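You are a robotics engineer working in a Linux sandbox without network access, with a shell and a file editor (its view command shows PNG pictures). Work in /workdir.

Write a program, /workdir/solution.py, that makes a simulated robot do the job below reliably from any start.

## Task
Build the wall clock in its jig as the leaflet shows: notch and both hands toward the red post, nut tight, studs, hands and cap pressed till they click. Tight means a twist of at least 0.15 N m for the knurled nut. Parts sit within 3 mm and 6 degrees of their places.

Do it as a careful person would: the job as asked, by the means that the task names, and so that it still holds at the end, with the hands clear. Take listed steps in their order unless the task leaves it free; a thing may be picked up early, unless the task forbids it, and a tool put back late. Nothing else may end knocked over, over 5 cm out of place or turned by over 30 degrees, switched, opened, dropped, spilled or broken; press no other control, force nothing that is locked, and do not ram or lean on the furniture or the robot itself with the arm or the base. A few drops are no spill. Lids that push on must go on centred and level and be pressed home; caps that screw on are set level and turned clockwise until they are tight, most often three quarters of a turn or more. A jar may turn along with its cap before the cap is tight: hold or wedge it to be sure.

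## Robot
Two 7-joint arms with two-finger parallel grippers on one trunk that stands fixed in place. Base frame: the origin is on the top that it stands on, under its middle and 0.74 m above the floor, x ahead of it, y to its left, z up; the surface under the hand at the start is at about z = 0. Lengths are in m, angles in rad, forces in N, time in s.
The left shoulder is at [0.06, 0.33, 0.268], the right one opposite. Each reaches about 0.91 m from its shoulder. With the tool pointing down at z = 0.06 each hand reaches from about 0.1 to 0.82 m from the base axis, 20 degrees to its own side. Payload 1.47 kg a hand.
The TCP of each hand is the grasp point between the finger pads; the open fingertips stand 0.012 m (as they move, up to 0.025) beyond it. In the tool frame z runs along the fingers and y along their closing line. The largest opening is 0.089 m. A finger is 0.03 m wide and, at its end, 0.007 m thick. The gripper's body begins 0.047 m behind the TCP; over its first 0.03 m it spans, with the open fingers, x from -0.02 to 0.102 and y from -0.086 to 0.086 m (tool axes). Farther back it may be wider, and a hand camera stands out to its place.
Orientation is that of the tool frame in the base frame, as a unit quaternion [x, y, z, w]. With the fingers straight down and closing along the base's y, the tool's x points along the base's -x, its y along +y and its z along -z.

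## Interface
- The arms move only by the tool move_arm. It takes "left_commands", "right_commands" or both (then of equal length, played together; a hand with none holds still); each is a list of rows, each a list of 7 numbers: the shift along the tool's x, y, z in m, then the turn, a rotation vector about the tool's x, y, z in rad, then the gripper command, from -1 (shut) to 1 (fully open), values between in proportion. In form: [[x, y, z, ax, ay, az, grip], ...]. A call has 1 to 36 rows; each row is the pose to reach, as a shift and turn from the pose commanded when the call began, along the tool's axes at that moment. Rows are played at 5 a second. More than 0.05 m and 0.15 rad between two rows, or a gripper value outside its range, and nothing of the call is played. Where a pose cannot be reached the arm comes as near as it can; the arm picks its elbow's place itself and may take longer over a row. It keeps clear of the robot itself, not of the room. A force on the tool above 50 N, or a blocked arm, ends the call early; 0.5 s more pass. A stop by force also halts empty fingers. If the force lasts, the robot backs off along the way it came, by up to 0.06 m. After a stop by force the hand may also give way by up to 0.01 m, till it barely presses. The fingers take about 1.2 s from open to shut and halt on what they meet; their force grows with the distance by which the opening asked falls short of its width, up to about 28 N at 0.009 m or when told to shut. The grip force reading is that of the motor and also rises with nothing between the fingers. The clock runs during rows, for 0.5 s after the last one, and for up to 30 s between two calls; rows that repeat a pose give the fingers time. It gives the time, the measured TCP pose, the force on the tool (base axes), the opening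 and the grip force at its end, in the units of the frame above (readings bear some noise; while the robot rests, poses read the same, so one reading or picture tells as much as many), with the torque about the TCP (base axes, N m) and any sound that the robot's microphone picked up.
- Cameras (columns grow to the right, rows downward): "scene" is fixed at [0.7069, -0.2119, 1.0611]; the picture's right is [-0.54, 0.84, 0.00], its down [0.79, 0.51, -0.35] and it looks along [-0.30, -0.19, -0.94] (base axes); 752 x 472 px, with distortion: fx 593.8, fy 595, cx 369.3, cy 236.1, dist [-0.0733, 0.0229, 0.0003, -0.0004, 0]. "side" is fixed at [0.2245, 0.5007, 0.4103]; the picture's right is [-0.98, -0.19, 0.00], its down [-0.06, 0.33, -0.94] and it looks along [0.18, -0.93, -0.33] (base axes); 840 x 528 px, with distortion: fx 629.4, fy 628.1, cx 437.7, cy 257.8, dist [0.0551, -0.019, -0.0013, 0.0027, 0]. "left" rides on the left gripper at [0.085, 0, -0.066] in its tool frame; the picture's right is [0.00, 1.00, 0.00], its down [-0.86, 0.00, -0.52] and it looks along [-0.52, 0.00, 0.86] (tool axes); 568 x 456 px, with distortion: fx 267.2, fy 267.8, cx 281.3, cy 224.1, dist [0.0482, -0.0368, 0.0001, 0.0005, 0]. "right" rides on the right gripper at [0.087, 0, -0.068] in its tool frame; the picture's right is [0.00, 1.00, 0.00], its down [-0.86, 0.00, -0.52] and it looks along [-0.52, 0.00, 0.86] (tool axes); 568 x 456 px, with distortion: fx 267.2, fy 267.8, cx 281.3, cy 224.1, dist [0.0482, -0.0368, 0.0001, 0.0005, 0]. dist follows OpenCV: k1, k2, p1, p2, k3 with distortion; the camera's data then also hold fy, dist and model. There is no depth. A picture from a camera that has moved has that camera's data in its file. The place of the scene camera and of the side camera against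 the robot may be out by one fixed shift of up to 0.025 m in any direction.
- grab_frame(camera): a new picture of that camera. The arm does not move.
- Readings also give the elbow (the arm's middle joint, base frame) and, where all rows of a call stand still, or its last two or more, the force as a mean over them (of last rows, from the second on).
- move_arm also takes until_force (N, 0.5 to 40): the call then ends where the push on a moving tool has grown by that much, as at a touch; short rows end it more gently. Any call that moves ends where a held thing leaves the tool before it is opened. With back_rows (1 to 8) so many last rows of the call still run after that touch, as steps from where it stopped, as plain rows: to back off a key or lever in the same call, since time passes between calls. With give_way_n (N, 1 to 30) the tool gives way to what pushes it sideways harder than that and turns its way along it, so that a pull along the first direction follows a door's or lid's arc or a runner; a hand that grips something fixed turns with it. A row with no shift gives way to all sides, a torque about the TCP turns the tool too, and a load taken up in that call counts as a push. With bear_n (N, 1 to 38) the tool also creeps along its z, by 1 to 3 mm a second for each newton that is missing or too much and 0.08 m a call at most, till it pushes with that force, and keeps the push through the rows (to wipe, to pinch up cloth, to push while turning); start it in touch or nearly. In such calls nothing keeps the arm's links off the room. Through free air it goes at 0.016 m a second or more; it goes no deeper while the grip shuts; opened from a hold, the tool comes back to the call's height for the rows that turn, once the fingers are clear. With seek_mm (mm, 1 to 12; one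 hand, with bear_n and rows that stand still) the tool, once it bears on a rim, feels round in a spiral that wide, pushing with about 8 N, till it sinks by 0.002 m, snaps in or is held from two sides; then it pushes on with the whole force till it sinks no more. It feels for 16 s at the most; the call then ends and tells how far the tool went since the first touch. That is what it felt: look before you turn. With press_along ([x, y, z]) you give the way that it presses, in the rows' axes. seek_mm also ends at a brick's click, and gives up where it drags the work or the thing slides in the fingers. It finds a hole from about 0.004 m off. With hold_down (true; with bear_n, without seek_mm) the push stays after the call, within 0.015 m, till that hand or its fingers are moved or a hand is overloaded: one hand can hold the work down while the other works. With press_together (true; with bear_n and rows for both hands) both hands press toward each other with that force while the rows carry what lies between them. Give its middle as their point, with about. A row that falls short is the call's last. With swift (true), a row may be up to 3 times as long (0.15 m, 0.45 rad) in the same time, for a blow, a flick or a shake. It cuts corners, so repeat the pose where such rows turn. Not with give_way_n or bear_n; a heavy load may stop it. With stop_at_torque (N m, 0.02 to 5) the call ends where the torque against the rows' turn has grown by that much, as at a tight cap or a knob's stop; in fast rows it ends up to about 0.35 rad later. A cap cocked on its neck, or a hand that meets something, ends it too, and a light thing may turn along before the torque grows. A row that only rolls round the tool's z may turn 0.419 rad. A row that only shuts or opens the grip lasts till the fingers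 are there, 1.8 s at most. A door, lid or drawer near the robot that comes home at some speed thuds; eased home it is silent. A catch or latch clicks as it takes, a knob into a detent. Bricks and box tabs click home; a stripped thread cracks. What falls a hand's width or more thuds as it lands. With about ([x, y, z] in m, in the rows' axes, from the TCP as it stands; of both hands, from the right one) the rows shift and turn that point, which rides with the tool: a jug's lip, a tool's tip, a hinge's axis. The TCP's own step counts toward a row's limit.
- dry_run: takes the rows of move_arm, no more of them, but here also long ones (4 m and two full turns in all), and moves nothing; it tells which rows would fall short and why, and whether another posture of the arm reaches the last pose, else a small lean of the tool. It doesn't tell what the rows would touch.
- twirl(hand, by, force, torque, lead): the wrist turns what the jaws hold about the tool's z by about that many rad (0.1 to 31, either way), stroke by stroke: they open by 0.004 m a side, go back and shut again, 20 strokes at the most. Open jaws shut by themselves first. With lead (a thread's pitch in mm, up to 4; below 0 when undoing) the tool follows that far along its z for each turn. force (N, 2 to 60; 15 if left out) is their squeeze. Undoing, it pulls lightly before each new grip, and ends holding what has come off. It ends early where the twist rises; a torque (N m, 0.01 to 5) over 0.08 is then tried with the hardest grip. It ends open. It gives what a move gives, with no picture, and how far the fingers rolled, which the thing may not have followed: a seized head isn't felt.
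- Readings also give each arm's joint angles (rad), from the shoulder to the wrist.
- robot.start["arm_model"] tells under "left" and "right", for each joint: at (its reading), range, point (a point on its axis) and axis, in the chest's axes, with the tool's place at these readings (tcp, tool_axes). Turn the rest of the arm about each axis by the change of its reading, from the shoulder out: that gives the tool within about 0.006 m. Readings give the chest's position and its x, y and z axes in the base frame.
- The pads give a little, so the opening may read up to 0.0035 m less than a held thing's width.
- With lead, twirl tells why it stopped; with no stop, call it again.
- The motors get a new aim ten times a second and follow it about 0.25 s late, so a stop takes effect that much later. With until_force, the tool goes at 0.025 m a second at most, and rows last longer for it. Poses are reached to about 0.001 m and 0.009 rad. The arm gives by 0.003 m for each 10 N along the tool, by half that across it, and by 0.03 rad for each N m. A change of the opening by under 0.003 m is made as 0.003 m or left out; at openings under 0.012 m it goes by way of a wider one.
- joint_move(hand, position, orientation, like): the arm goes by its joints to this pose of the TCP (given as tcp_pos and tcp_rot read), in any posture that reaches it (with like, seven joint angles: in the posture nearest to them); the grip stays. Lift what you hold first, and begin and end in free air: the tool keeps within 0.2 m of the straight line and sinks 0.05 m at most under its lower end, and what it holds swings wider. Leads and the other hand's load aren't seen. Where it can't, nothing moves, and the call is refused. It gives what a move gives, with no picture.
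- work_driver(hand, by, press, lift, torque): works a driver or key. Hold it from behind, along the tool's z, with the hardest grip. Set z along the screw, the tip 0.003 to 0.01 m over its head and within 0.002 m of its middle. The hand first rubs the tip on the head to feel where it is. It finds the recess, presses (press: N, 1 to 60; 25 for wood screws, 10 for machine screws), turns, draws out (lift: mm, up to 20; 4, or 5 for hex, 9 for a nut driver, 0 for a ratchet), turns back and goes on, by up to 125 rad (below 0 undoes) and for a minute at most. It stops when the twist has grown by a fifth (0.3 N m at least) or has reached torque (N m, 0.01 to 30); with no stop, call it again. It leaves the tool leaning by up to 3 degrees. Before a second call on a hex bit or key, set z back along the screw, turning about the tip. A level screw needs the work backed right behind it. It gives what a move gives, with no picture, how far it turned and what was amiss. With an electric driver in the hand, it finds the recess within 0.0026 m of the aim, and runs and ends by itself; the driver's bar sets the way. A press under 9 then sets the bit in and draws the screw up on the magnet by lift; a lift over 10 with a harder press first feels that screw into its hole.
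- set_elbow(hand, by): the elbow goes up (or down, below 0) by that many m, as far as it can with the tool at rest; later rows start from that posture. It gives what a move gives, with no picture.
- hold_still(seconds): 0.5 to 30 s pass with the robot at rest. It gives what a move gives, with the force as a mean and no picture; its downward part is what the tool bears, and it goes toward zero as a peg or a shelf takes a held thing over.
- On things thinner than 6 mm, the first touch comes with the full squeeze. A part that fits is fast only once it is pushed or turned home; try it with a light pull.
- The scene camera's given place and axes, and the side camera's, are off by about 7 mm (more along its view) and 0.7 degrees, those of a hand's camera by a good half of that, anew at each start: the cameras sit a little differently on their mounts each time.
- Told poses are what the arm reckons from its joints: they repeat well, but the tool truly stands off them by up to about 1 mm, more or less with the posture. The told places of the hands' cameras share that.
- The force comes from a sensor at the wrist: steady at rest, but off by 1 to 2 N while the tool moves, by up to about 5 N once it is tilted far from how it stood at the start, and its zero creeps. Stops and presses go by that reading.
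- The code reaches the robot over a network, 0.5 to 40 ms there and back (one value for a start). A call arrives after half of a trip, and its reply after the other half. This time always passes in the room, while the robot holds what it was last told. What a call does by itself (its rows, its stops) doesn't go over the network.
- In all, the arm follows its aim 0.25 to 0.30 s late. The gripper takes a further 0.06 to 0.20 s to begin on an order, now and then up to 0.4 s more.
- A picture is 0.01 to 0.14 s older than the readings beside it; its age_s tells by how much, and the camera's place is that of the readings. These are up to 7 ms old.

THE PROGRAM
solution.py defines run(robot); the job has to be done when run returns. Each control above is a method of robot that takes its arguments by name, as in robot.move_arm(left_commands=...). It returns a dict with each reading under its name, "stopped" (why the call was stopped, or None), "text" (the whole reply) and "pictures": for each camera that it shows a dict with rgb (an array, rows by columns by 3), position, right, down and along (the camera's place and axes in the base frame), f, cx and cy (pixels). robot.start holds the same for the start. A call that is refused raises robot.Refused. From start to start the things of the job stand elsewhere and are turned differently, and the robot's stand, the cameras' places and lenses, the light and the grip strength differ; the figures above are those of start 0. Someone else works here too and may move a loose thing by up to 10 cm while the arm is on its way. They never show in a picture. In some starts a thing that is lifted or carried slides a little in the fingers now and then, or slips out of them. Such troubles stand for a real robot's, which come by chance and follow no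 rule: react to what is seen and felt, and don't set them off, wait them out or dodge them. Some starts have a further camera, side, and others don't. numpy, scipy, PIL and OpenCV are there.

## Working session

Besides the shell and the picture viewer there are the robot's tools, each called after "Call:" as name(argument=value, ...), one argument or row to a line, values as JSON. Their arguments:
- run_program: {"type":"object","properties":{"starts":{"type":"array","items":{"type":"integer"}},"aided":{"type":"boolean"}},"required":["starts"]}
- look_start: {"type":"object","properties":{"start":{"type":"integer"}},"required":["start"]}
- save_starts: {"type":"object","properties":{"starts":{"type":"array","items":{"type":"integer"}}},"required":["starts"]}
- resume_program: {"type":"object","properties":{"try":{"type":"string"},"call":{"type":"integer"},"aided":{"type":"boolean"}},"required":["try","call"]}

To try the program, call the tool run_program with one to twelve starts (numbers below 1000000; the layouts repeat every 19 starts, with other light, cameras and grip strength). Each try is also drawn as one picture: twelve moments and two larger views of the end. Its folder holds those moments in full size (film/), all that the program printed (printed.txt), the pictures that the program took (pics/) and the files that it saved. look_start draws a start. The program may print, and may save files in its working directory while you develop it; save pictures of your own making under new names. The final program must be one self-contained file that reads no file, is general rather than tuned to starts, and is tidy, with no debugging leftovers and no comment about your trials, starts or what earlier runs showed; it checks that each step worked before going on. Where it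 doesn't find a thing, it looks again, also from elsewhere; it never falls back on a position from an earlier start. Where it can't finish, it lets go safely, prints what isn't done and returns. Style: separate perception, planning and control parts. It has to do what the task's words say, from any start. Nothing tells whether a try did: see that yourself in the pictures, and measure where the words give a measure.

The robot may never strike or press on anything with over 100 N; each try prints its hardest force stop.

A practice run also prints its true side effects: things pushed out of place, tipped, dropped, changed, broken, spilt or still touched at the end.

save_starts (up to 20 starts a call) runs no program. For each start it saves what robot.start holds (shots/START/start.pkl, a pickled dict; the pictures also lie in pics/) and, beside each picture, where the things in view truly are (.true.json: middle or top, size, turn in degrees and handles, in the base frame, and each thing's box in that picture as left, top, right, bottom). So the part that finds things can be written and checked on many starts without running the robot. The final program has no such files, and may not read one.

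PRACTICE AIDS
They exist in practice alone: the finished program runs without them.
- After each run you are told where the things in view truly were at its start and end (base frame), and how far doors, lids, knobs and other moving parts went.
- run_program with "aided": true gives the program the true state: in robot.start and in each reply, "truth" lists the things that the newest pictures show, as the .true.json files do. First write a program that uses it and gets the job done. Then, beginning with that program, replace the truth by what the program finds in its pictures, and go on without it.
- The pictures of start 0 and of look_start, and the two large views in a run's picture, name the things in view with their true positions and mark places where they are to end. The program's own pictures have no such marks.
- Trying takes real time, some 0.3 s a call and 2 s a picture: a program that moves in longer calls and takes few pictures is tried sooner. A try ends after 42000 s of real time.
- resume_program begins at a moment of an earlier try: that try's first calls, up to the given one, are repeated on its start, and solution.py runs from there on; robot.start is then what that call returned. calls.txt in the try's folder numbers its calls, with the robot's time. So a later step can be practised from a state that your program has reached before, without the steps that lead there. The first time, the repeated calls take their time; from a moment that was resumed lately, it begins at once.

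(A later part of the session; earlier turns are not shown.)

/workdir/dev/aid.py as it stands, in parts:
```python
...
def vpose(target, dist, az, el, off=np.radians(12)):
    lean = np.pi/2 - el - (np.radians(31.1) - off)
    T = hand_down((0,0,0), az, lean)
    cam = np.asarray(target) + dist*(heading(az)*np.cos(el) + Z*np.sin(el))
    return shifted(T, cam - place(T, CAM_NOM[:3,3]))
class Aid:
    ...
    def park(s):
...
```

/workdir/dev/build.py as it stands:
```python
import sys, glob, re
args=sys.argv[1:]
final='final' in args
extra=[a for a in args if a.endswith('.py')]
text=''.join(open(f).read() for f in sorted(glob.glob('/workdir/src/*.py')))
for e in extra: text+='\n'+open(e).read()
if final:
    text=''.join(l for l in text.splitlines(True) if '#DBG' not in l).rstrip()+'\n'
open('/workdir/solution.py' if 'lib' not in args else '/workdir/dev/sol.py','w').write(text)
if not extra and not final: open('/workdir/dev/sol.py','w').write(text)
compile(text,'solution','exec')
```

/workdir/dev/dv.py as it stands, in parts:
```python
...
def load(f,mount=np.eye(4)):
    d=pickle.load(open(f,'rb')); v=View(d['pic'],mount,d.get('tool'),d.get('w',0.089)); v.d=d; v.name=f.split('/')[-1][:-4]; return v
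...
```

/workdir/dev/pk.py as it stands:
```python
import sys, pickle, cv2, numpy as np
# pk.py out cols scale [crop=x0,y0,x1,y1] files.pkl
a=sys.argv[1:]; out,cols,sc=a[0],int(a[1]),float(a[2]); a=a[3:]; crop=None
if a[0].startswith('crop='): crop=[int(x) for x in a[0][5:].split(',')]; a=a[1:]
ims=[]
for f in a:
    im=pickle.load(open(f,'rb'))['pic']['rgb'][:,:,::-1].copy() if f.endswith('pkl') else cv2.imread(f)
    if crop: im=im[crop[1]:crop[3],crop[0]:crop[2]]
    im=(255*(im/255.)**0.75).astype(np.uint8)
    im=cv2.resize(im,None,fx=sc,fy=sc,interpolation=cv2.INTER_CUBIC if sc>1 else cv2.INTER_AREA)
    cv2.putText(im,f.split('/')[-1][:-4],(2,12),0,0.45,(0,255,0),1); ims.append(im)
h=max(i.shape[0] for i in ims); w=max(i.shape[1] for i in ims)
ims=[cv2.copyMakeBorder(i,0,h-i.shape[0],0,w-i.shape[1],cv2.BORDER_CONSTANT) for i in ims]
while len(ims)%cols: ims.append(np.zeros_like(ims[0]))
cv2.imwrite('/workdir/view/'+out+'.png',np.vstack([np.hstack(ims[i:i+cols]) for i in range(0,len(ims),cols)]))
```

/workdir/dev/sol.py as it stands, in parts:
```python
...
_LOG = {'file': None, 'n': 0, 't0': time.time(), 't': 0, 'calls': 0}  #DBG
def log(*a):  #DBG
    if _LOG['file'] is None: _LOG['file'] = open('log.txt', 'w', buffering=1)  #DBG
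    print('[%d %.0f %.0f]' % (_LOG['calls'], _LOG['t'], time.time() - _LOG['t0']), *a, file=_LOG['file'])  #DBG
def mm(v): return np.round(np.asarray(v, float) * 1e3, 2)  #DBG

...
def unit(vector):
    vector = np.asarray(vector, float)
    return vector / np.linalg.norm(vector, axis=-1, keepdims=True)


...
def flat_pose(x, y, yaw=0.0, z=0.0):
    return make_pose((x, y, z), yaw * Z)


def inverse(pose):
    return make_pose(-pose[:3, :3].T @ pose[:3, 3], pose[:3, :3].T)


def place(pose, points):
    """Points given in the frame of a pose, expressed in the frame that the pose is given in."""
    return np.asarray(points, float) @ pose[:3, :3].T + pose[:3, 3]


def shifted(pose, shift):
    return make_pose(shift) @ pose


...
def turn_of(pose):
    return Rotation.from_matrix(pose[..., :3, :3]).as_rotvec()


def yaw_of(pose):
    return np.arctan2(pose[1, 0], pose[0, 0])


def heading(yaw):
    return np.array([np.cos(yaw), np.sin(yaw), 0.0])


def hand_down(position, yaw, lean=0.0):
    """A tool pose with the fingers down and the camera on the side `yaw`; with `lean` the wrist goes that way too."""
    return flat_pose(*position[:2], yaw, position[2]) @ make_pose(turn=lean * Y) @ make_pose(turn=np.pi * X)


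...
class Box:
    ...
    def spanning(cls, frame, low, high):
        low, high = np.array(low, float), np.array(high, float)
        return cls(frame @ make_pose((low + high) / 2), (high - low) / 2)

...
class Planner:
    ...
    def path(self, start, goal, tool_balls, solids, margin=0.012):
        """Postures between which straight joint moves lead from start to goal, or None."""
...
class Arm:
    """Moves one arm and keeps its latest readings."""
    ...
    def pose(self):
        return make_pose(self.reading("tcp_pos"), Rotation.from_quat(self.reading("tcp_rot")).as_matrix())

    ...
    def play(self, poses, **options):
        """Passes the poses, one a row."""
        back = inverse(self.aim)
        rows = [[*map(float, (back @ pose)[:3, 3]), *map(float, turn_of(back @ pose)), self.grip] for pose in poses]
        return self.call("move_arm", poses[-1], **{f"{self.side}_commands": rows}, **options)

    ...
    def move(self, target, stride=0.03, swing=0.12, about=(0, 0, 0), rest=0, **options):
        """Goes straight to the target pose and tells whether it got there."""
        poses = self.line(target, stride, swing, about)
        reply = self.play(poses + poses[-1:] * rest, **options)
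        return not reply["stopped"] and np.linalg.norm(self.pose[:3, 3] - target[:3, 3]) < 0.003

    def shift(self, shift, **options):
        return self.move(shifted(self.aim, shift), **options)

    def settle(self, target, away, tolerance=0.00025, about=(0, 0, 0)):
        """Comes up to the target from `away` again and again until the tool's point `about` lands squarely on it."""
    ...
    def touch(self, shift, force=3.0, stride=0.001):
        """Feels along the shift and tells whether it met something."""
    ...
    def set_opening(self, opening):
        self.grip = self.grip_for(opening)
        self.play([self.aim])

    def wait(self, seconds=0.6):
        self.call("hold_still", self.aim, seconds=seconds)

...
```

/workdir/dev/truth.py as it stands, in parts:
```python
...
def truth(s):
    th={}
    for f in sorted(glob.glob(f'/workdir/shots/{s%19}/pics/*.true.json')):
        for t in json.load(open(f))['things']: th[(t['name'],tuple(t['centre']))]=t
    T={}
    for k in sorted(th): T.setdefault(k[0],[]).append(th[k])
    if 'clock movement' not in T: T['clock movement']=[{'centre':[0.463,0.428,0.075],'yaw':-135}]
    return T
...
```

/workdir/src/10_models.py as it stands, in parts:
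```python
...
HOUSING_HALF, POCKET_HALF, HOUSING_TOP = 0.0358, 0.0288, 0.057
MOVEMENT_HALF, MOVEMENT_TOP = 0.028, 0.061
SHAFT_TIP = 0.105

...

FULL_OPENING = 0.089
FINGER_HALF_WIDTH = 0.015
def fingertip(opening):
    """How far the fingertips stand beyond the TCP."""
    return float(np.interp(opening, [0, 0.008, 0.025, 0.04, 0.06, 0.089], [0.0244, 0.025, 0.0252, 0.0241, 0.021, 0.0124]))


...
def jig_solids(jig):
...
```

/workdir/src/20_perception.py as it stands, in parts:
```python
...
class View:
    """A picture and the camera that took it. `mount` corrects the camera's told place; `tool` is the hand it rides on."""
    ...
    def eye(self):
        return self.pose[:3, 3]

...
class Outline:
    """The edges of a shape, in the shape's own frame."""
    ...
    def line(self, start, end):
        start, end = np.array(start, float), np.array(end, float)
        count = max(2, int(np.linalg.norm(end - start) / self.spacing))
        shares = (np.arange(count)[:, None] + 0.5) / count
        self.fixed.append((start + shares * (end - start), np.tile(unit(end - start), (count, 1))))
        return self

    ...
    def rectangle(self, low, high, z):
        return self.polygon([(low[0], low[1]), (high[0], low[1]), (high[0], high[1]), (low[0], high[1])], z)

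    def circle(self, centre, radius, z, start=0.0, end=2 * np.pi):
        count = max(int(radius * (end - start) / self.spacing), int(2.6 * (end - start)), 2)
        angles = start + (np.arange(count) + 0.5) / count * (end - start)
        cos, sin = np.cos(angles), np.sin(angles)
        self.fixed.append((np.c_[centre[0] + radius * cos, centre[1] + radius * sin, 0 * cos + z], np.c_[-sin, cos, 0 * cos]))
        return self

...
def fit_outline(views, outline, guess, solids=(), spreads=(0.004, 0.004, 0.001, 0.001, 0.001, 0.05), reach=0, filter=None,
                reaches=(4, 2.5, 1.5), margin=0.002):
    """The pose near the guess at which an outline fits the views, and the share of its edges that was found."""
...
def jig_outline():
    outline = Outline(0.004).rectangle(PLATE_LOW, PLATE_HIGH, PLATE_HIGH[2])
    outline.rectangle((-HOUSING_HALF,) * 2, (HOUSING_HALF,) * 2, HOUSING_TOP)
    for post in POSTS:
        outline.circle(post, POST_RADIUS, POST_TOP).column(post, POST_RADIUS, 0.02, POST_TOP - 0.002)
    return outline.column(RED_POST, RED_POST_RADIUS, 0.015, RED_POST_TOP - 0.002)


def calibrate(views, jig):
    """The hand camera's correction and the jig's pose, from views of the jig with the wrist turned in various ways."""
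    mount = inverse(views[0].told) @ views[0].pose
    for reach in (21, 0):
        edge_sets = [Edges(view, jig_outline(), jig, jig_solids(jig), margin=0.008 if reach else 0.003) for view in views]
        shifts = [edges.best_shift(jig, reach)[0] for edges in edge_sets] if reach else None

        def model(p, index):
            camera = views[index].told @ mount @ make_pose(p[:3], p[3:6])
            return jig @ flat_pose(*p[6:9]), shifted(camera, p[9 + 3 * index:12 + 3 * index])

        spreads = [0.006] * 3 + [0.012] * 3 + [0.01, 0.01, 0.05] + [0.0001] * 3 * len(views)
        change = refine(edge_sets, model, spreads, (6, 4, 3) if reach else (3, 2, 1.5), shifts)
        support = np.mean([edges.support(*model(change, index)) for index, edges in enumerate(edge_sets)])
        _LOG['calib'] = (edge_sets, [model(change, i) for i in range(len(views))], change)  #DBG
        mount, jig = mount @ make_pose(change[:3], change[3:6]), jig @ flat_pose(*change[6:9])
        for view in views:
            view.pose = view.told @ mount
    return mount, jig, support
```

View /workdir/view/m.png

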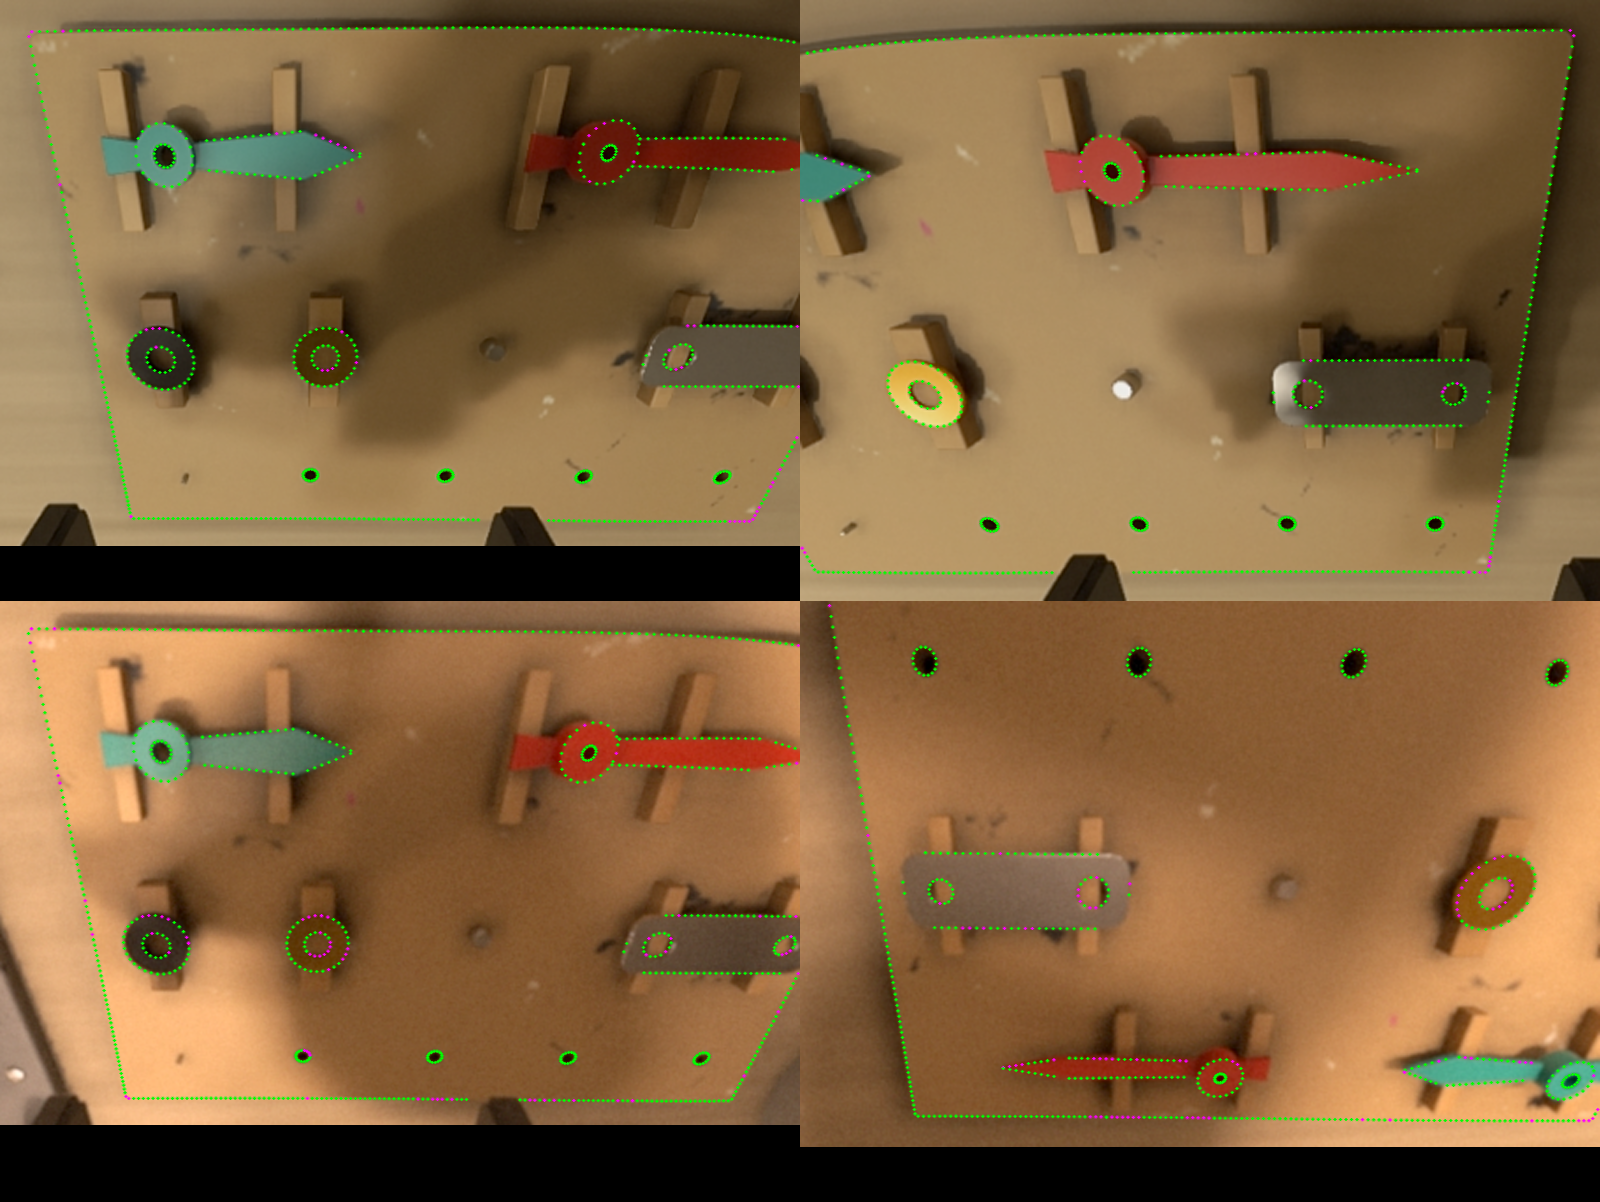

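```bash
cd /workdir
python3 - <<'EOF'
p='src/10_models.py'; t=open(p).read()
a=t.index("SHAFT_TIP = 0.105"); b=t.index("FULL_OPENING")
t=t[:a]+'''SHAFT_STEPS = [(0.004, 0.085), (0.0027, 0.093), (0.0018, 0.1), (0.0012, 0.105)]  # radius and top of each step
THREAD_TOP, SHAFT_TIP = SHAFT_STEPS[0][1], SHAFT_STEPS[-1][1]

BOARD_HALF, BOARD_TOP, RIDGE_TOP = (0.08, 0.125), 0.014, 0.022
BOARD_HOLES = [(-0.058, y) for y in (0.052, 0.0, -0.052, -0.104)]
RIDGES = [((0.052, y), 0.003) for y in (0.102, 0.058, -0.01, -0.052)]  # middle and half width; all are 0.036 long
RIDGES += [((-0.005, y), 0.005) for y in (0.1, 0.048)] + [((-0.005, y), 0.003) for y in (-0.063, -0.103)]

FACE_RADIUS, FACE_THICKNESS, FACE_HOLE = 0.1, 0.006, 0.0046
NOTCH_ROOT, NOTCH_HALF_WIDTH = 0.093, 0.005
STUD_HOLES = [0.08 * heading(quarter * np.pi / 2) for quarter in range(4)]
STAND_RADIUS, STAND_TOP = 0.045, 0.04


@dataclass(frozen=True)
class Part:
    """A part that goes on the shaft. Its frame lies in its underside, at the hole, with x toward its long end."""
    name: str
    radius: float
    hole: float
    height: float
    seat: float  # height of its underside in the finished clock
    slot: tuple = None  # x, y and yaw on the parts board
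    blade: tuple = ()  # half of the outline of its long end


HANGER = Part("hanger", 0.01, 0.0043, 0.002, 0.061, (-0.005, -0.062, -np.pi / 2),
              ((-0.01, 0.004), (-0.004, 0.01), (0.046, 0.01), (0.052, 0.004)))
RUBBER = Part("rubber washer", 0.0105, 0.0044, 0.003, 0.063, (-0.005, 0.1, 0.0))
BRASS = Part("brass washer", 0.01, 0.0043, 0.002, 0.072, (-0.005, 0.048, 0.0))
NUT = Part("nut", 0.0125, 0.004, 0.009, 0.074)
HOUR = Part("hour hand", 0.007, 0.0026, 0.007, 0.086, (0.052, 0.09, -np.pi / 2),
            ((-0.015, 0.0043), (0.004, 0.003), (0.036, 0.0055), (0.051, 0.0)))
MINUTE = Part("minute hand", 0.007, 0.00175, 0.007, 0.093, (0.052, -0.02, -np.pi / 2),
              ((-0.015, 0.0043), (0.004, 0.003), (0.05, 0.004), (0.071, 0.0)))
CAP = Part("cap", 0.0065, 0.0, 0.011, 0.1)
FACE_SEAT = 0.066

'''+t[b:]
t+='''def board_solids(board):
    return [Box.spanning(board, (-BOARD_HALF[0], -BOARD_HALF[1], 0), (*BOARD_HALF, BOARD_TOP)),
            *[Box.spanning(board, (x - 0.018, y - half, 0), (x + 0.018, y + half, RIDGE_TOP)) for (x, y), half in RIDGES]]


'''
open(p,'w').write(t)
p='src/20_perception.py'; t=open(p).read()
t=t.replace('''    outline.rectangle((-HOUSING_HALF,) * 2, (HOUSING_HALF,) * 2, HOUSING_TOP)
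''','''    for half in (HOUSING_HALF, POCKET_HALF):
        outline.rectangle((-half, -half), (half, half), HOUSING_TOP)
''').replace("[0.0001] * 3 * len(views)","[0.0002] * 3 * len(views)")
t=t.replace('''def calibrate(''','''def board_outline():
    outline = Outline(0.004).rectangle(np.negative(BOARD_HALF), BOARD_HALF, BOARD_TOP)
    for hole in BOARD_HOLES:
        outline.circle(hole, 0.0028, BOARD_TOP)
    for (x, y), half in RIDGES:
        for side, end in itertools.product((-1, 1), repeat=2):
            outline.line((x + end * 0.011, y + side * half, RIDGE_TOP), (x + end * 0.018, y + side * half, RIDGE_TOP))
    return outline


def face_outline():
    """The edges of the clock face; its frame lies in its top, with x toward the notch."""
    outline = Outline(0.004).circle((0, 0), FACE_RADIUS, 0, 0.07, 2 * np.pi - 0.07)
    outline.spacing = 0.0015
    for hole in STUD_HOLES:
        outline.circle(hole, 0.0056, 0).circle(hole, 0.0031, 0)
    corners = [(FACE_RADIUS, NOTCH_HALF_WIDTH, 0), (NOTCH_ROOT, NOTCH_HALF_WIDTH, 0),
               (NOTCH_ROOT, -NOTCH_HALF_WIDTH, 0), (FACE_RADIUS, -NOTCH_HALF_WIDTH, 0)]
    for start, end in zip(corners, corners[1:]):
        outline.line(start, end)
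    return outline


def part_outline(part):
    outline = Outline(0.0012)
    if part.hole:
        outline.circle((0, 0), part.hole, part.height)
    if part is not HANGER:
        outline.circle((0, 0), part.radius, part.height)
    for (start, end), side in itertools.product(zip(part.blade, part.blade[1:]), (-1, 1)):
        start, end = (np.array([x, side * y, 0.0018]) for x, y in (start, end))
        if part is HANGER:
            if start[1] == end[1]:
                outline.line(start, end)
        elif start[0] > 0:
            outline.line(start + max(0.009 - start[0], 0) * unit(end - start), end)
    if part is HANGER:
        outline.circle((0.042, 0), 0.0033, part.height)
        for x in (part.blade[0][0], part.blade[-1][0]):
            outline.line((x, -0.004, part.height), (x, 0.004, part.height))
    return outline


def calibrate(''')
open(p,'w').write(t)
EOF
cat > dev/aid2.py <<'EOF'
import os
rad=np.radians
class Aid2(Aid):
    def view(s,name='v'):
        a=s.arm; a.wait(0.5); _LOG['calls']+=1; r=s.robot.grab_frame(camera=s.side); s.truth=r.get('truth')
        pickle.dump({'pic':dict(r['pictures'][s.side]),'tool':a.pose,'w':a.opening,'truth':r.get('truth'),'q':a.posture,'mount':s.mount},open('%02d_%s.pkl'%(s.n,name),'wb')); s.n+=1
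        return View(r['pictures'][s.side],s.mount,a.pose,a.opening)
    def scene(s,name='scene',cam='scene'):
        _LOG['calls']+=1; r=s.robot.grab_frame(camera=cam); s.truth=r.get('truth'); a=s.arm
        pickle.dump({'pic':dict(r['pictures'][cam]),'truth':r.get('truth'),'tool_':a.pose},open('%02d_%s.pkl'%(s.n,name),'wb')); s.n+=1
        return View(r['pictures'][cam])
    def tell(s,name):
        for t in s.truth or []:
            if t['name']==name: log('TRUTH',name,mm(place(inverse(s.tjig),t['centre'])),'yaw',round(t['yaw']-np.degrees(yaw_of(s.tjig))),'tilt',t['tilt'],t['foot_top_z'])
    def setup(s):
        s.mount=np.eye(4); s.tjig=s.jig.copy(); s.park(); J=yaw_of(s.jig); vs=[]
        for k in range(4):
            c=[vpose(place(s.jig,(0.01,0,0.05)),0.2,J+k*np.pi/2+d,rad(el)) for d in (0.3,0,0.6) for el in (60,72)]
            if s.go(c,margin=0.01,bias=np.arange(6)*0.3) is not None: vs.append(s.view('jig'))
        s.mount,s.jig,sup=calibrate(vs,s.jig); log('calib',mm(s.mount[:3,3]),np.degrees(turn_of(s.mount)),mm(s.jig[:3,3]),sup)
        vs=[]
        for el in (85,60):
            if s.go([vpose(s.face[:3,3],0.2,az,rad(el)) for az in rad(np.arange(0,360,45))],margin=0.01) is not None: vs.append(s.view('face'))
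        s.face,sup=fit_outline(vs,face_outline(),s.face,reach=6); log('face',mm(s.face[:3,3]),sup)
        b=s.T['parts board'][0]; s.board=flat_pose(*b['centre'][:2],np.radians(b['yaw']+90)); B=yaw_of(s.board); vs=[]
        for v in (0.06,-0.06):
            if s.go([vpose(place(s.board,(0.01,v,0.02)),0.17,B+d,rad(78)) for d in rad([0,90,180,270])],margin=0.01) is not None: vs.append(s.view('board'))
        s.board,sup=fit_outline(vs,board_outline(),s.board,reach=6); log('board',mm(s.board[:3,3]),sup)
    def save(s,name):
        d={k:v for k,v in s.__dict__.items() if k not in ('robot','arm','far','solids','face_solid')}
        d['solids']=[(type(x).__name__,x.__dict__,x is s.face_solid) for x in s.solids]; d['aim']=s.arm.aim; d['grip']=s.arm.grip; d['calls']=_LOG['calls']; d['start']={k:v for k,v in s.start0.items() if k!='pictures'}
        pickle.dump(d,open('state_%s.pk'%name,'wb')); log('SAVED',name,'at call',_LOG['calls']); print('saved',name,_LOG['calls'])
    @classmethod
    def resume(cls,robot,path):
        d=pickle.load(open(path,'rb')); s=cls.__new__(cls); s.__dict__.update(d); s.robot=robot; s.start0=d['start']
        for k in ('arm_model',): robot.start.setdefault(k,d['start'][k])
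        for k,v in d['start'].items(): robot.start.setdefault(k,v)
        s.solids=[]
        for n,f,isface in d['solids']:
            s.solids.append(globals()[n](**f))
            if isface: s.face_solid=s.solids[-1]
        s.arm=Arm(robot,s.side); s.arm.aim=d['aim']; s.arm.grip=d['grip']; _LOG['calls']=d['calls']; return s
    def slot(s,part): return s.board@flat_pose(*part.slot,RIDGE_TOP)
    def pick(s,part,guess,offset,yaws,below,close=0,extra=0.012):
        """grips with the finger middle at offset (part frame), fingertips `below` its underside; returns part pose in tool"""
        a=s.arm; w=2*part.radius; a.set_opening(w+extra); tip=fingertip(w)
        g=lambda P,y,h=0: hand_down(place(P,(offset,0,tip-below+h)),yaw_of(P)+y)
        i=s.go([[g(guess,y,0.05),g(guess,y,0.012)] for y in yaws],margin=0.0005); y=yaws[i]
        a.shift(-0.05*heading(yaw_of(guess)+y)); vs=[s.view('pre')]
        a.move(g(guess,y,0.02)); vs.append(s.view('pre'))
        P,sup=fit_outline(vs,part_outline(part),guess,reach=5,spreads=(.002,.002,.001,1e-4,1e-4,.03 if part.blade else 1e-4)); log('fit',part.name,mm(place(inverse(guess),P[:3,3])),sup)
        T=g(P,y); a.move(shifted(T,0.005*Z)); a.move(T,stride=0.002,until_force=4)
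        a.set_opening(close); a.wait(0.5); held=inverse(a.pose)@P; log('held',mm(held[:3,3])); held[1,3]=0
        a.shift(0.03*Z); v=s.view('held')
        H,sup=fit_outline([v],part_outline(part),a.pose@held,reach=3,spreads=(.002,.002,.001,.01,.01,.03 if part.blade else 1e-4),margin=0.0); H=inverse(a.pose)@H
        log('inhand',mm(H[:3,3]),np.degrees(turn_of(inverse(held)@H)),sup)
        return held
    def above(s,held,z,yaws):
        c=[s.jig@flat_pose(0,0,y,z)@inverse(held) for y in yaws]
        i=s.go([[T,shifted(T,-0.004*Z)] for T in c],margin=0.002); return c[i]
EOF
cat > dev/e6.py <<'EOF'
def go(robot):
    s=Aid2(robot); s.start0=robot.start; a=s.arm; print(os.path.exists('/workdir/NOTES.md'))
    s.setup(); a.wait(0.5); s.save('setup')
    held=s.pick(HANGER,s.slot(HANGER),0.021,[0,np.pi],0.002)
    T=s.above(held,0.115,[0]); v=s.view('over')
    J,sup=fit_outline([v],jig_outline(),s.jig,jig_solids(s.jig),spreads=(.002,.002,.0005,1e-4,1e-4,.01)); log('jig again',mm(place(inverse(s.jig),J[:3,3])),sup)
    a.wait(0.5); s.held=held; s.save('hanger')
    for dx,dy in ((0,0),(0.0007,0),(0,0.0007),(-.0014,0),(0,-.0014),(0,0)):
        T=J@flat_pose(dx,dy,0,0.089)@inverse(held); miss=a.settle(T,0.005*Z); log('OFFSET',dx,dy,'miss',mm(miss))
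        a.touch(-0.03*Z,4,0.002); log('   --> z',mm(place(inverse(J),place(a.pose,held[:3,3])))); s.view('down'); s.tell('steel hanger')
        if (dx,dy)!=(0,0) or s.n<16: a.move(T,stride=0.005)
    a.set_opening(0.025); s.view('rel'); s.tell('steel hanger'); a.set_opening(0.035); a.shift(0.06*Z); s.view('after'); s.tell('steel hanger'); a.wait(0.5); s.save('hanger_done')
EOF
python3 dev/build.py dev/aid.py dev/aid2.py dev/e6.py
```

```text
(no output)
```

Call:
run_program(
  starts=[0],
  aided=true,
)

```text
start 0: the program crashed; ended at 0 s after 0 calls; force stops 0; side effects: none; picture: runs/008_start0/film.png
truly, at the start (base frame, m): steel hanger middle [0.224, -0.141, 0.023], turned 45.0 degrees; rubber washer middle [0.354, -0.269, 0.024], turned 135.0 degrees; poured clock face middle [0.636, -0.592, 0.043], turned 104.0 degrees; brass washer middle [0.317, -0.233, 0.023], turned 135.0 degrees; knurled nut middle [0.146, -0.052, 0.005], turned 89.0 degrees; hour stud middle [0.417, -0.111, 0.006], turned -117.0 degrees; hour stud middle [0.334, -0.421, 0.006], turned 151.0 degrees; hour stud middle [0.52, -0.254, 0.006], turned 13.0 degrees; hour stud middle [0.257, -0.405, 0.006], turned -51.0 degrees; short hour hand middle [0.295, -0.291, 0.026], turned 45.0 degrees; long minute hand middle [0.21, -0.207, 0.026], turned 45.0 degrees; white cap middle [0.196, -0.318, 0.006], turned 131.0 degrees; leaflet middle [0.268, -0.665, 0.133], turned 144.0 degrees; clock movement middle [0.463, -0.428, 0.075], turned 135.0 degrees; parts board middle [0.279, -0.202, 0.011], turned 135.0 degrees
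truly, at the end (base frame, m): steel hanger middle [0.224, -0.141, 0.023], turned 45.0 degrees; rubber washer middle [0.354, -0.269, 0.024], turned 135.0 degrees; poured clock face middle [0.636, -0.592, 0.043], turned 104.0 degrees; brass washer middle [0.317, -0.233, 0.023], turned 135.0 degrees; knurled nut middle [0.146, -0.052, 0.005], turned 89.0 degrees; hour stud middle [0.417, -0.111, 0.006], turned -117.0 degrees; hour stud middle [0.334, -0.421, 0.006], turned 151.0 degrees; hour stud middle [0.52, -0.254, 0.006], turned 13.0 degrees; hour stud middle [0.257, -0.405, 0.006], turned -51.0 degrees; short hour hand middle [0.295, -0.291, 0.026], turned 45.0 degrees; long minute hand middle [0.21, -0.207, 0.026], turned 45.0 degrees; white cap middle [0.196, -0.318, 0.006], turned 131.0 degrees; leaflet middle [0.268, -0.665, 0.133], turned 144.0 degrees; clock movement middle [0.463, -0.428, 0.075], turned 135.0 degrees; parts board middle [0.279, -0.202, 0.011], turned 135.0 degrees
Traceback (most recent call last):
KeyError: 'run'
```

```bash
cd /workdir && tail -3 dev/aid.py | head -1 >/dev/null; cat >> dev/aid2.py <<'EOF'
def run(robot):
    try: go(robot)
    except Exception: log(traceback.format_exc()); print('EXC')
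EOF
python3 dev/build.py dev/aid.py dev/aid2.py dev/e6.py
```

```text
(no output)
```

Call:
run_program(
  starts=[0],
  aided=true,
)

```text
start 0: the program ran to its end; ended at 103 s after 93 calls; force stops 0; side effects: none; picture: runs/009_start0/film.png
truly, at the start (base frame, m): steel hanger middle [0.224, -0.141, 0.023], turned 45.0 degrees; rubber washer middle [0.354, -0.269, 0.024], turned 135.0 degrees; poured clock face middle [0.636, -0.592, 0.043], turned 104.0 degrees; brass washer middle [0.317, -0.233, 0.023], turned 135.0 degrees; knurled nut middle [0.146, -0.052, 0.005], turned 89.0 degrees; hour stud middle [0.417, -0.111, 0.006], turned -117.0 degrees; hour stud middle [0.334, -0.421, 0.006], turned 151.0 degrees; hour stud middle [0.52, -0.254, 0.006], turned 13.0 degrees; hour stud middle [0.257, -0.405, 0.006], turned -51.0 degrees; short hour hand middle [0.295, -0.291, 0.026], turned 45.0 degrees; long minute hand middle [0.21, -0.207, 0.026], turned 45.0 degrees; white cap middle [0.196, -0.318, 0.006], turned 131.0 degrees; leaflet middle [0.268, -0.665, 0.133], turned 144.0 degrees; clock movement middle [0.463, -0.428, 0.075], turned 135.0 degrees; parts board middle [0.279, -0.202, 0.011], turned 135.0 degrees
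truly, at the end (base frame, m): steel hanger middle [0.448, -0.443, 0.062], turned 136.0 degrees; rubber washer middle [0.354, -0.269, 0.024], turned 135.0 degrees; poured clock face middle [0.636, -0.592, 0.043], turned 104.0 degrees; brass washer middle [0.317, -0.233, 0.023], turned 135.0 degrees; knurled nut middle [0.146, -0.052, 0.005], turned 89.0 degrees; hour stud middle [0.417, -0.111, 0.006], turned -117.0 degrees; hour stud middle [0.334, -0.421, 0.006], turned 151.0 degrees; hour stud middle [0.52, -0.254, 0.006], turned 13.0 degrees; hour stud middle [0.257, -0.405, 0.006], turned -51.0 degrees; short hour hand middle [0.295, -0.291, 0.026], turned 45.0 degrees; long minute hand middle [0.21, -0.207, 0.026], turned 45.0 degrees; white cap middle [0.196, -0.318, 0.006], turned 131.0 degrees; clock movement middle [0.463, -0.427, 0.075], turned 135.0 degrees; drying stand middle [0.636, -0.592, 0.02], turned 104.0 degrees; leaflet middle [0.268, -0.665, 0.133], turned 144.0 degrees; parts board middle [0.279, -0.202, 0.011], turned 135.0 degrees
True
saved setup 30
saved hanger 51
saved hanger_done 93
```

```bash
cd /workdir && grep -v '\]     ' runs/009_start0/log.txt | cut -c1-200 | tail -50; grep -m3 "until_force.*stop" runs/009_start0/log.txt | cut -c1-420; ls runs/009_start0/*.pkl | tr '\n' ' ' | sed 's/runs.009_start0.//g'; tail -2 runs/009_start0/calls.txt | cut -c1-200
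```

```text
[0 0 0] park [-0.0651  0.5465  0.42  ] [array([ 0.569,  0.213,  0.182,  1.557, -0.037,  1.377, -2.381]), array([-2.0778, -0.6973, -0.0091,  2.0796, -0.006 ,  1.7592, -2.3331])]
[15 19 11] calib [ 1.71 -4.07  2.33] [-0.284  -0.1833 -0.3178] [ 464.55 -427.45    0.  ] 0.9089629037681839
[21 26 14] face [ 637.6  -591.84   46.97] 0.839171974522293
[29 35 20] board [ 280.34 -201.63    0.6 ] 0.8514644351464435
[30 36 20] SAVED setup at call 30
[38 44 24] fit hanger [-0.14 -0.05 -0.24] 0.8947368421052632
[42 48 28] held [-21.13  -0.29  23.42]
[45 50 30] inhand [-21.2    0.18  23.46] [-0.0477  0.2266 -0.1106] 0.8666666666666667
[50 57 38] jig again [0.17 0.03 0.12] 0.9211087420042644
[51 58 38] SAVED hanger at call 51
[53 60 41] OFFSET 0 0 miss [-0.02 -0.    0.35]
[54 64 43]    --> z [-0.24  0.84 66.69]
[56 64 45] TRUTH steel hanger [20.51  0.71 67.  ] yaw 270 tilt 0 [0.066, 0.068]
[59 68 49] OFFSET 0.0007 0 miss [-0.12  0.2   0.05]
[60 72 52]    --> z [ 0.46  0.42 66.89]
[62 73 53] TRUTH steel hanger [21.92  0.71 67.  ] yaw 270 tilt 0 [0.066, 0.068]
[64 75 56] OFFSET 0 0.0007 miss [ 0.19 -0.11  0.05]
[65 77 57]    --> z [-0.6   1.06 84.99]
[67 78 59] TRUTH steel hanger [21.21  1.41 85.  ] yaw 270 tilt 0 [0.084, 0.086]
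[70 81 61] OFFSET -0.0014 0 miss [ 0.1   0.01 -0.05]
[71 82 63]    --> z [-1.87  0.63 85.49]
[73 83 64] TRUTH steel hanger [19.8  0.  86. ] yaw 270 tilt 0 [0.085, 0.087]
[76 86 67] OFFSET 0 -0.0014 miss [ 0.07  0.11 -0.15]
[77 90 70]    --> z [-0.32 -1.21 66.79]
[79 91 72] TRUTH steel hanger [20.51 -0.71 67.  ] yaw 270 tilt 0 [0.066, 0.068]
[82 94 75] OFFSET 0 0 miss [-0.12 -0.    0.25]
[83 96 77]    --> z [-0.6   0.77 85.19]
[85 97 78] TRUTH steel hanger [20.51  0.71 86.  ] yaw 270 tilt 1 [0.085, 0.087]
[88 99 80] TRUTH steel hanger [21.21  0.   62.  ] yaw 271 tilt 0 [0.061, 0.063]
[92 102 82] TRUTH steel hanger [21.21  0.   62.  ] yaw 271 tilt 0 [0.061, 0.063]
[93 103 82] SAVED hanger_done at call 93
[54 64 43]     move_arm {'until_force': 4} p [ 450.2 -442.9   90.2] OFF [-0.28 -0.68 -7.65] 0.003 F [-0.3 -0.2  0.9] w 20.1 stopped in row 14 (right hand): the force on the tool changed by as much as was asked; the commanded pose now lies on the row's line, as far along as the tool got
[60 72 52]     move_arm {'until_force': 4} p [ 449.4 -443.1   90.4] OFF [-0.1  -0.23 -7.85] 0.003 F [-0.3  0.   0.7] w 20.1 stopped in row 14 (right hand): the force on the tool changed by as much as was asked; the commanded pose now lies on the row's line, as far along as the tool got
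[65 77 57]     move_arm {'until_force': 4} p [ 450.6 -442.8  108.5] OFF [ -0.52  -0.32 -25.95] 0.003 F [-0.4  0.4  0.6] w 20.1 stopped in row 4 (right hand): the force on the tool changed by as much as was asked; the commanded pose now lies on the row's line, as far along as the tool got
00_jig.pkl 01_jig.pkl 02_jig.pkl 03_jig.pkl 04_face.pkl 05_face.pkl 06_board.pkl 07_board.pkl 08_pre.pkl 09_pre.pkl 10_held.pkl 11_over.pkl 12_down.pkl 13_down.pkl 14_down.pkl 15_down.pkl 16_down.pkl 17_down.pkl 18_rel.pkl 19_after.pkl 92 102.0 s grab_frame
93 103.0 s hold_still
```

```bash
cd /workdir
cat > dev/e7.py <<'EOF'
def go(robot):
    s=Aid2.resume(robot,'/workdir/runs/009_start0/state_hanger.pk'); a=s.arm; held=s.held; J=s.jig@flat_pose(.00017,0); s.n=20
    where=lambda:mm(place(inverse(J),place(a.pose,held[:3,3])))
    for dx,dy,opt in ((-.0014,0,dict(bear_n=5,seek_mm=3)),(0,.0014,dict(bear_n=5,seek_mm=2)),(.001,0.001,dict(give_way_n=1,until_force=8))):
        T=J@flat_pose(dx,dy,0,0.089)@inverse(held); miss=a.settle(T,0.005*Z); log('OFFSET',dx,dy,'miss',mm(miss))
        if 'seek_mm' in opt:
            a.touch(-0.03*Z,3,0.002); log('   --> z',where()); a.play([a.aim]*3,**opt)
        else: a.play(a.line(shifted(a.aim,-0.021*Z),0.002),**opt)
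        log(a.reply['text'].split('\n')[-1][:300],'  --> z',where()); s.view('down'); s.tell('steel hanger')
        a.move(T,stride=0.005)
    T=J@flat_pose(0,0,0,0.089)@inverse(held); a.settle(T,0.005*Z); a.touch(-0.03*Z,3,0.002); log('   --> z',where())
    a.set_opening(0.025); a.set_opening(0.035); a.shift(0.06*Z); s.view('after'); s.tell('steel hanger')
    held=s.pick(RUBBER,s.slot(RUBBER),0,[0,np.pi],0.0005,close=0.0185)
    T=s.above(held,0.115,rad([0,180])); s.view('over'); a.wait(.5); s.held=held; s.save('rubber')
    R=T@held; R[:2,3]=J[:2,3]
    for dx,dy in ((0,0),(0.001,0),(0,0)):
        T=shifted(R,(dx,dy,0.089-R[2,3]))@inverse(held); a.settle(T,0.005*Z); a.touch(-0.03*Z,3,0.002); log('   --> z',where()); s.view('down'); s.tell('rubber washer')
        if s.n<31: a.move(T,stride=0.005)
    a.set_opening(0.025); s.view('rel'); s.tell('rubber washer'); a.set_opening(0.035); a.shift(0.06*Z); s.view('after'); s.tell('rubber washer'); a.wait(.5); s.save('rubber_done')
EOF
python3 dev/build.py dev/aid.py dev/aid2.py dev/e7.py
```

```text
(no output)
```

Call:
resume_program(
  try="009_start0",
  call=51,
  aided=true,
)

```text
start 0: the program ran to its end; ended at 147 s after 77 calls; force stops 0; side effects: none; picture: runs/010_start0/film.png
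truly, at the start (base frame, m): steel hanger middle [0.224, -0.141, 0.023], turned 45.0 degrees; rubber washer middle [0.354, -0.269, 0.024], turned 135.0 degrees; poured clock face middle [0.636, -0.592, 0.043], turned 104.0 degrees; brass washer middle [0.317, -0.233, 0.023], turned 135.0 degrees; knurled nut middle [0.146, -0.052, 0.005], turned 89.0 degrees; hour stud middle [0.417, -0.111, 0.006], turned -117.0 degrees; hour stud middle [0.334, -0.421, 0.006], turned 151.0 degrees; hour stud middle [0.52, -0.254, 0.006], turned 13.0 degrees; hour stud middle [0.257, -0.405, 0.006], turned -51.0 degrees; short hour hand middle [0.295, -0.291, 0.026], turned 45.0 degrees; long minute hand middle [0.21, -0.207, 0.026], turned 45.0 degrees; white cap middle [0.196, -0.318, 0.006], turned 131.0 degrees; leaflet middle [0.268, -0.665, 0.133], turned 144.0 degrees; clock movement middle [0.463, -0.428, 0.075], turned 135.0 degrees; parts board middle [0.279, -0.202, 0.011], turned 135.0 degrees
truly, at the end (base frame, m): steel hanger middle [0.449, -0.442, 0.062], turned 135.0 degrees; rubber washer middle [0.464, -0.428, 0.064], turned 135.0 degrees; poured clock face middle [0.636, -0.592, 0.043], turned 104.0 degrees; brass washer middle [0.317, -0.233, 0.023], turned 135.0 degrees; knurled nut middle [0.146, -0.052, 0.005], turned 89.0 degrees; hour stud middle [0.417, -0.111, 0.006], turned -117.0 degrees; hour stud middle [0.334, -0.421, 0.006], turned 151.0 degrees; hour stud middle [0.52, -0.254, 0.006], turned 13.0 degrees; hour stud middle [0.257, -0.405, 0.006], turned -51.0 degrees; short hour hand middle [0.295, -0.291, 0.026], turned 45.0 degrees; long minute hand middle [0.21, -0.207, 0.026], turned 45.0 degrees; white cap middle [0.196, -0.318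, 0.006], turned 131.0 degrees; clock movement middle [0.464, -0.428, 0.075], turned 135.0 degrees; drying stand middle [0.636, -0.592, 0.02], turned 104.0 degrees; leaflet middle [0.268, -0.665, 0.133], turned 144.0 degrees; parts board middle [0.279, -0.202, 0.011], turned 135.0 degrees
saved rubber 101
saved rubber_done 128
```

```bash
cd /workdir && grep -v '\]     ' runs/010_start0/log.txt | cut -c1-400 | tail -50; python3 dev/pk.py a 4 2 crop=190,220,380,400 runs/009_start0/{10_held,11_over,19_after}.pkl $(ls runs/010_start0/*.pkl | sed -n '7p;8p;9p;12p;13p')
```

```text
[53 60 35] OFFSET -0.0014 0 miss [ 0.03 -0.12 -0.04]
[54 62 36]    --> z [-1.73  0.66 85.11]
[55 66 40] stopped in row 3 (right hand): it sank and bears again, or is held from two sides; the commanded pose is now the measured one   --> z [-0.47 -0.04 66.85]
[57 67 42] TRUTH steel hanger [20.51  0.71 67.  ] yaw 270 tilt 0 [0.066, 0.068]
[60 71 46] OFFSET 0 0.0014 miss [ 0.02 -0.24 -0.34]
[61 72 47]    --> z [-0.33  1.74 85.35]
[62 77 53] stopped in row 3 (right hand): it sank and bears again, or is held from two sides; the commanded pose is now the measured one   --> z [ 0.69  0.75 67.06]
[64 78 55] TRUTH steel hanger [21.21  1.41 67.  ] yaw 270 tilt 1 [0.066, 0.069]
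[67 82 58] OFFSET 0.001 0.001 miss [ 0.11  0.09 -0.54]
[68 84 60] stopped in row 6 (right hand): the force on the tool changed by as much as was asked; the commanded pose now lies on the row's line, as far along as the tool got   --> z [ 0.72  0.61 84.13]
[70 85 61] TRUTH steel hanger [21.21  1.41 85.  ] yaw 270 tilt 1 [0.083, 0.086]
[76 93 69]    --> z [-0.49  0.49 67.13]
[81 97 72] TRUTH steel hanger [21.21  0.   62.  ] yaw 269 tilt 0 [0.061, 0.063]
[89 104 76] fit rubber washer [0.68 0.21 0.88] 0.8831168831168831
[93 108 80] held [-0.38 -0.51 24.74]
[96 110 82] inhand [-0.64 -0.03 25.28] [-0.0203 -0.1143  0.    ] 0.6885245901639344
[101 114 87] SAVED rubber at call 101
[105 121 95]    --> z [-0.18  0.6  65.66]
[107 122 97] TRUTH rubber washer [-0.71  0.71 66.  ] yaw 270 tilt 0 [0.064, 0.067]
[111 130 106]    --> z [-0.77  0.9  65.46]
[113 131 109] TRUTH rubber washer [-1.41  1.41 66.  ] yaw 270 tilt 3 [0.064, 0.068]
[118 140 118]    --> z [-0.52  0.67 65.66]
[120 140 120] TRUTH rubber washer [-0.71  0.71 66.  ] yaw 270 tilt 3 [0.063, 0.068]
[123 142 122] TRUTH rubber washer [-0.71  0.71 64.  ] yaw 270 tilt 0 [0.063, 0.066]
[127 146 124] TRUTH rubber washer [-0.71  0.71 64.  ] yaw 270 tilt 0 [0.063, 0.066]
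[128 147 124] SAVED rubber_done at call 128
```

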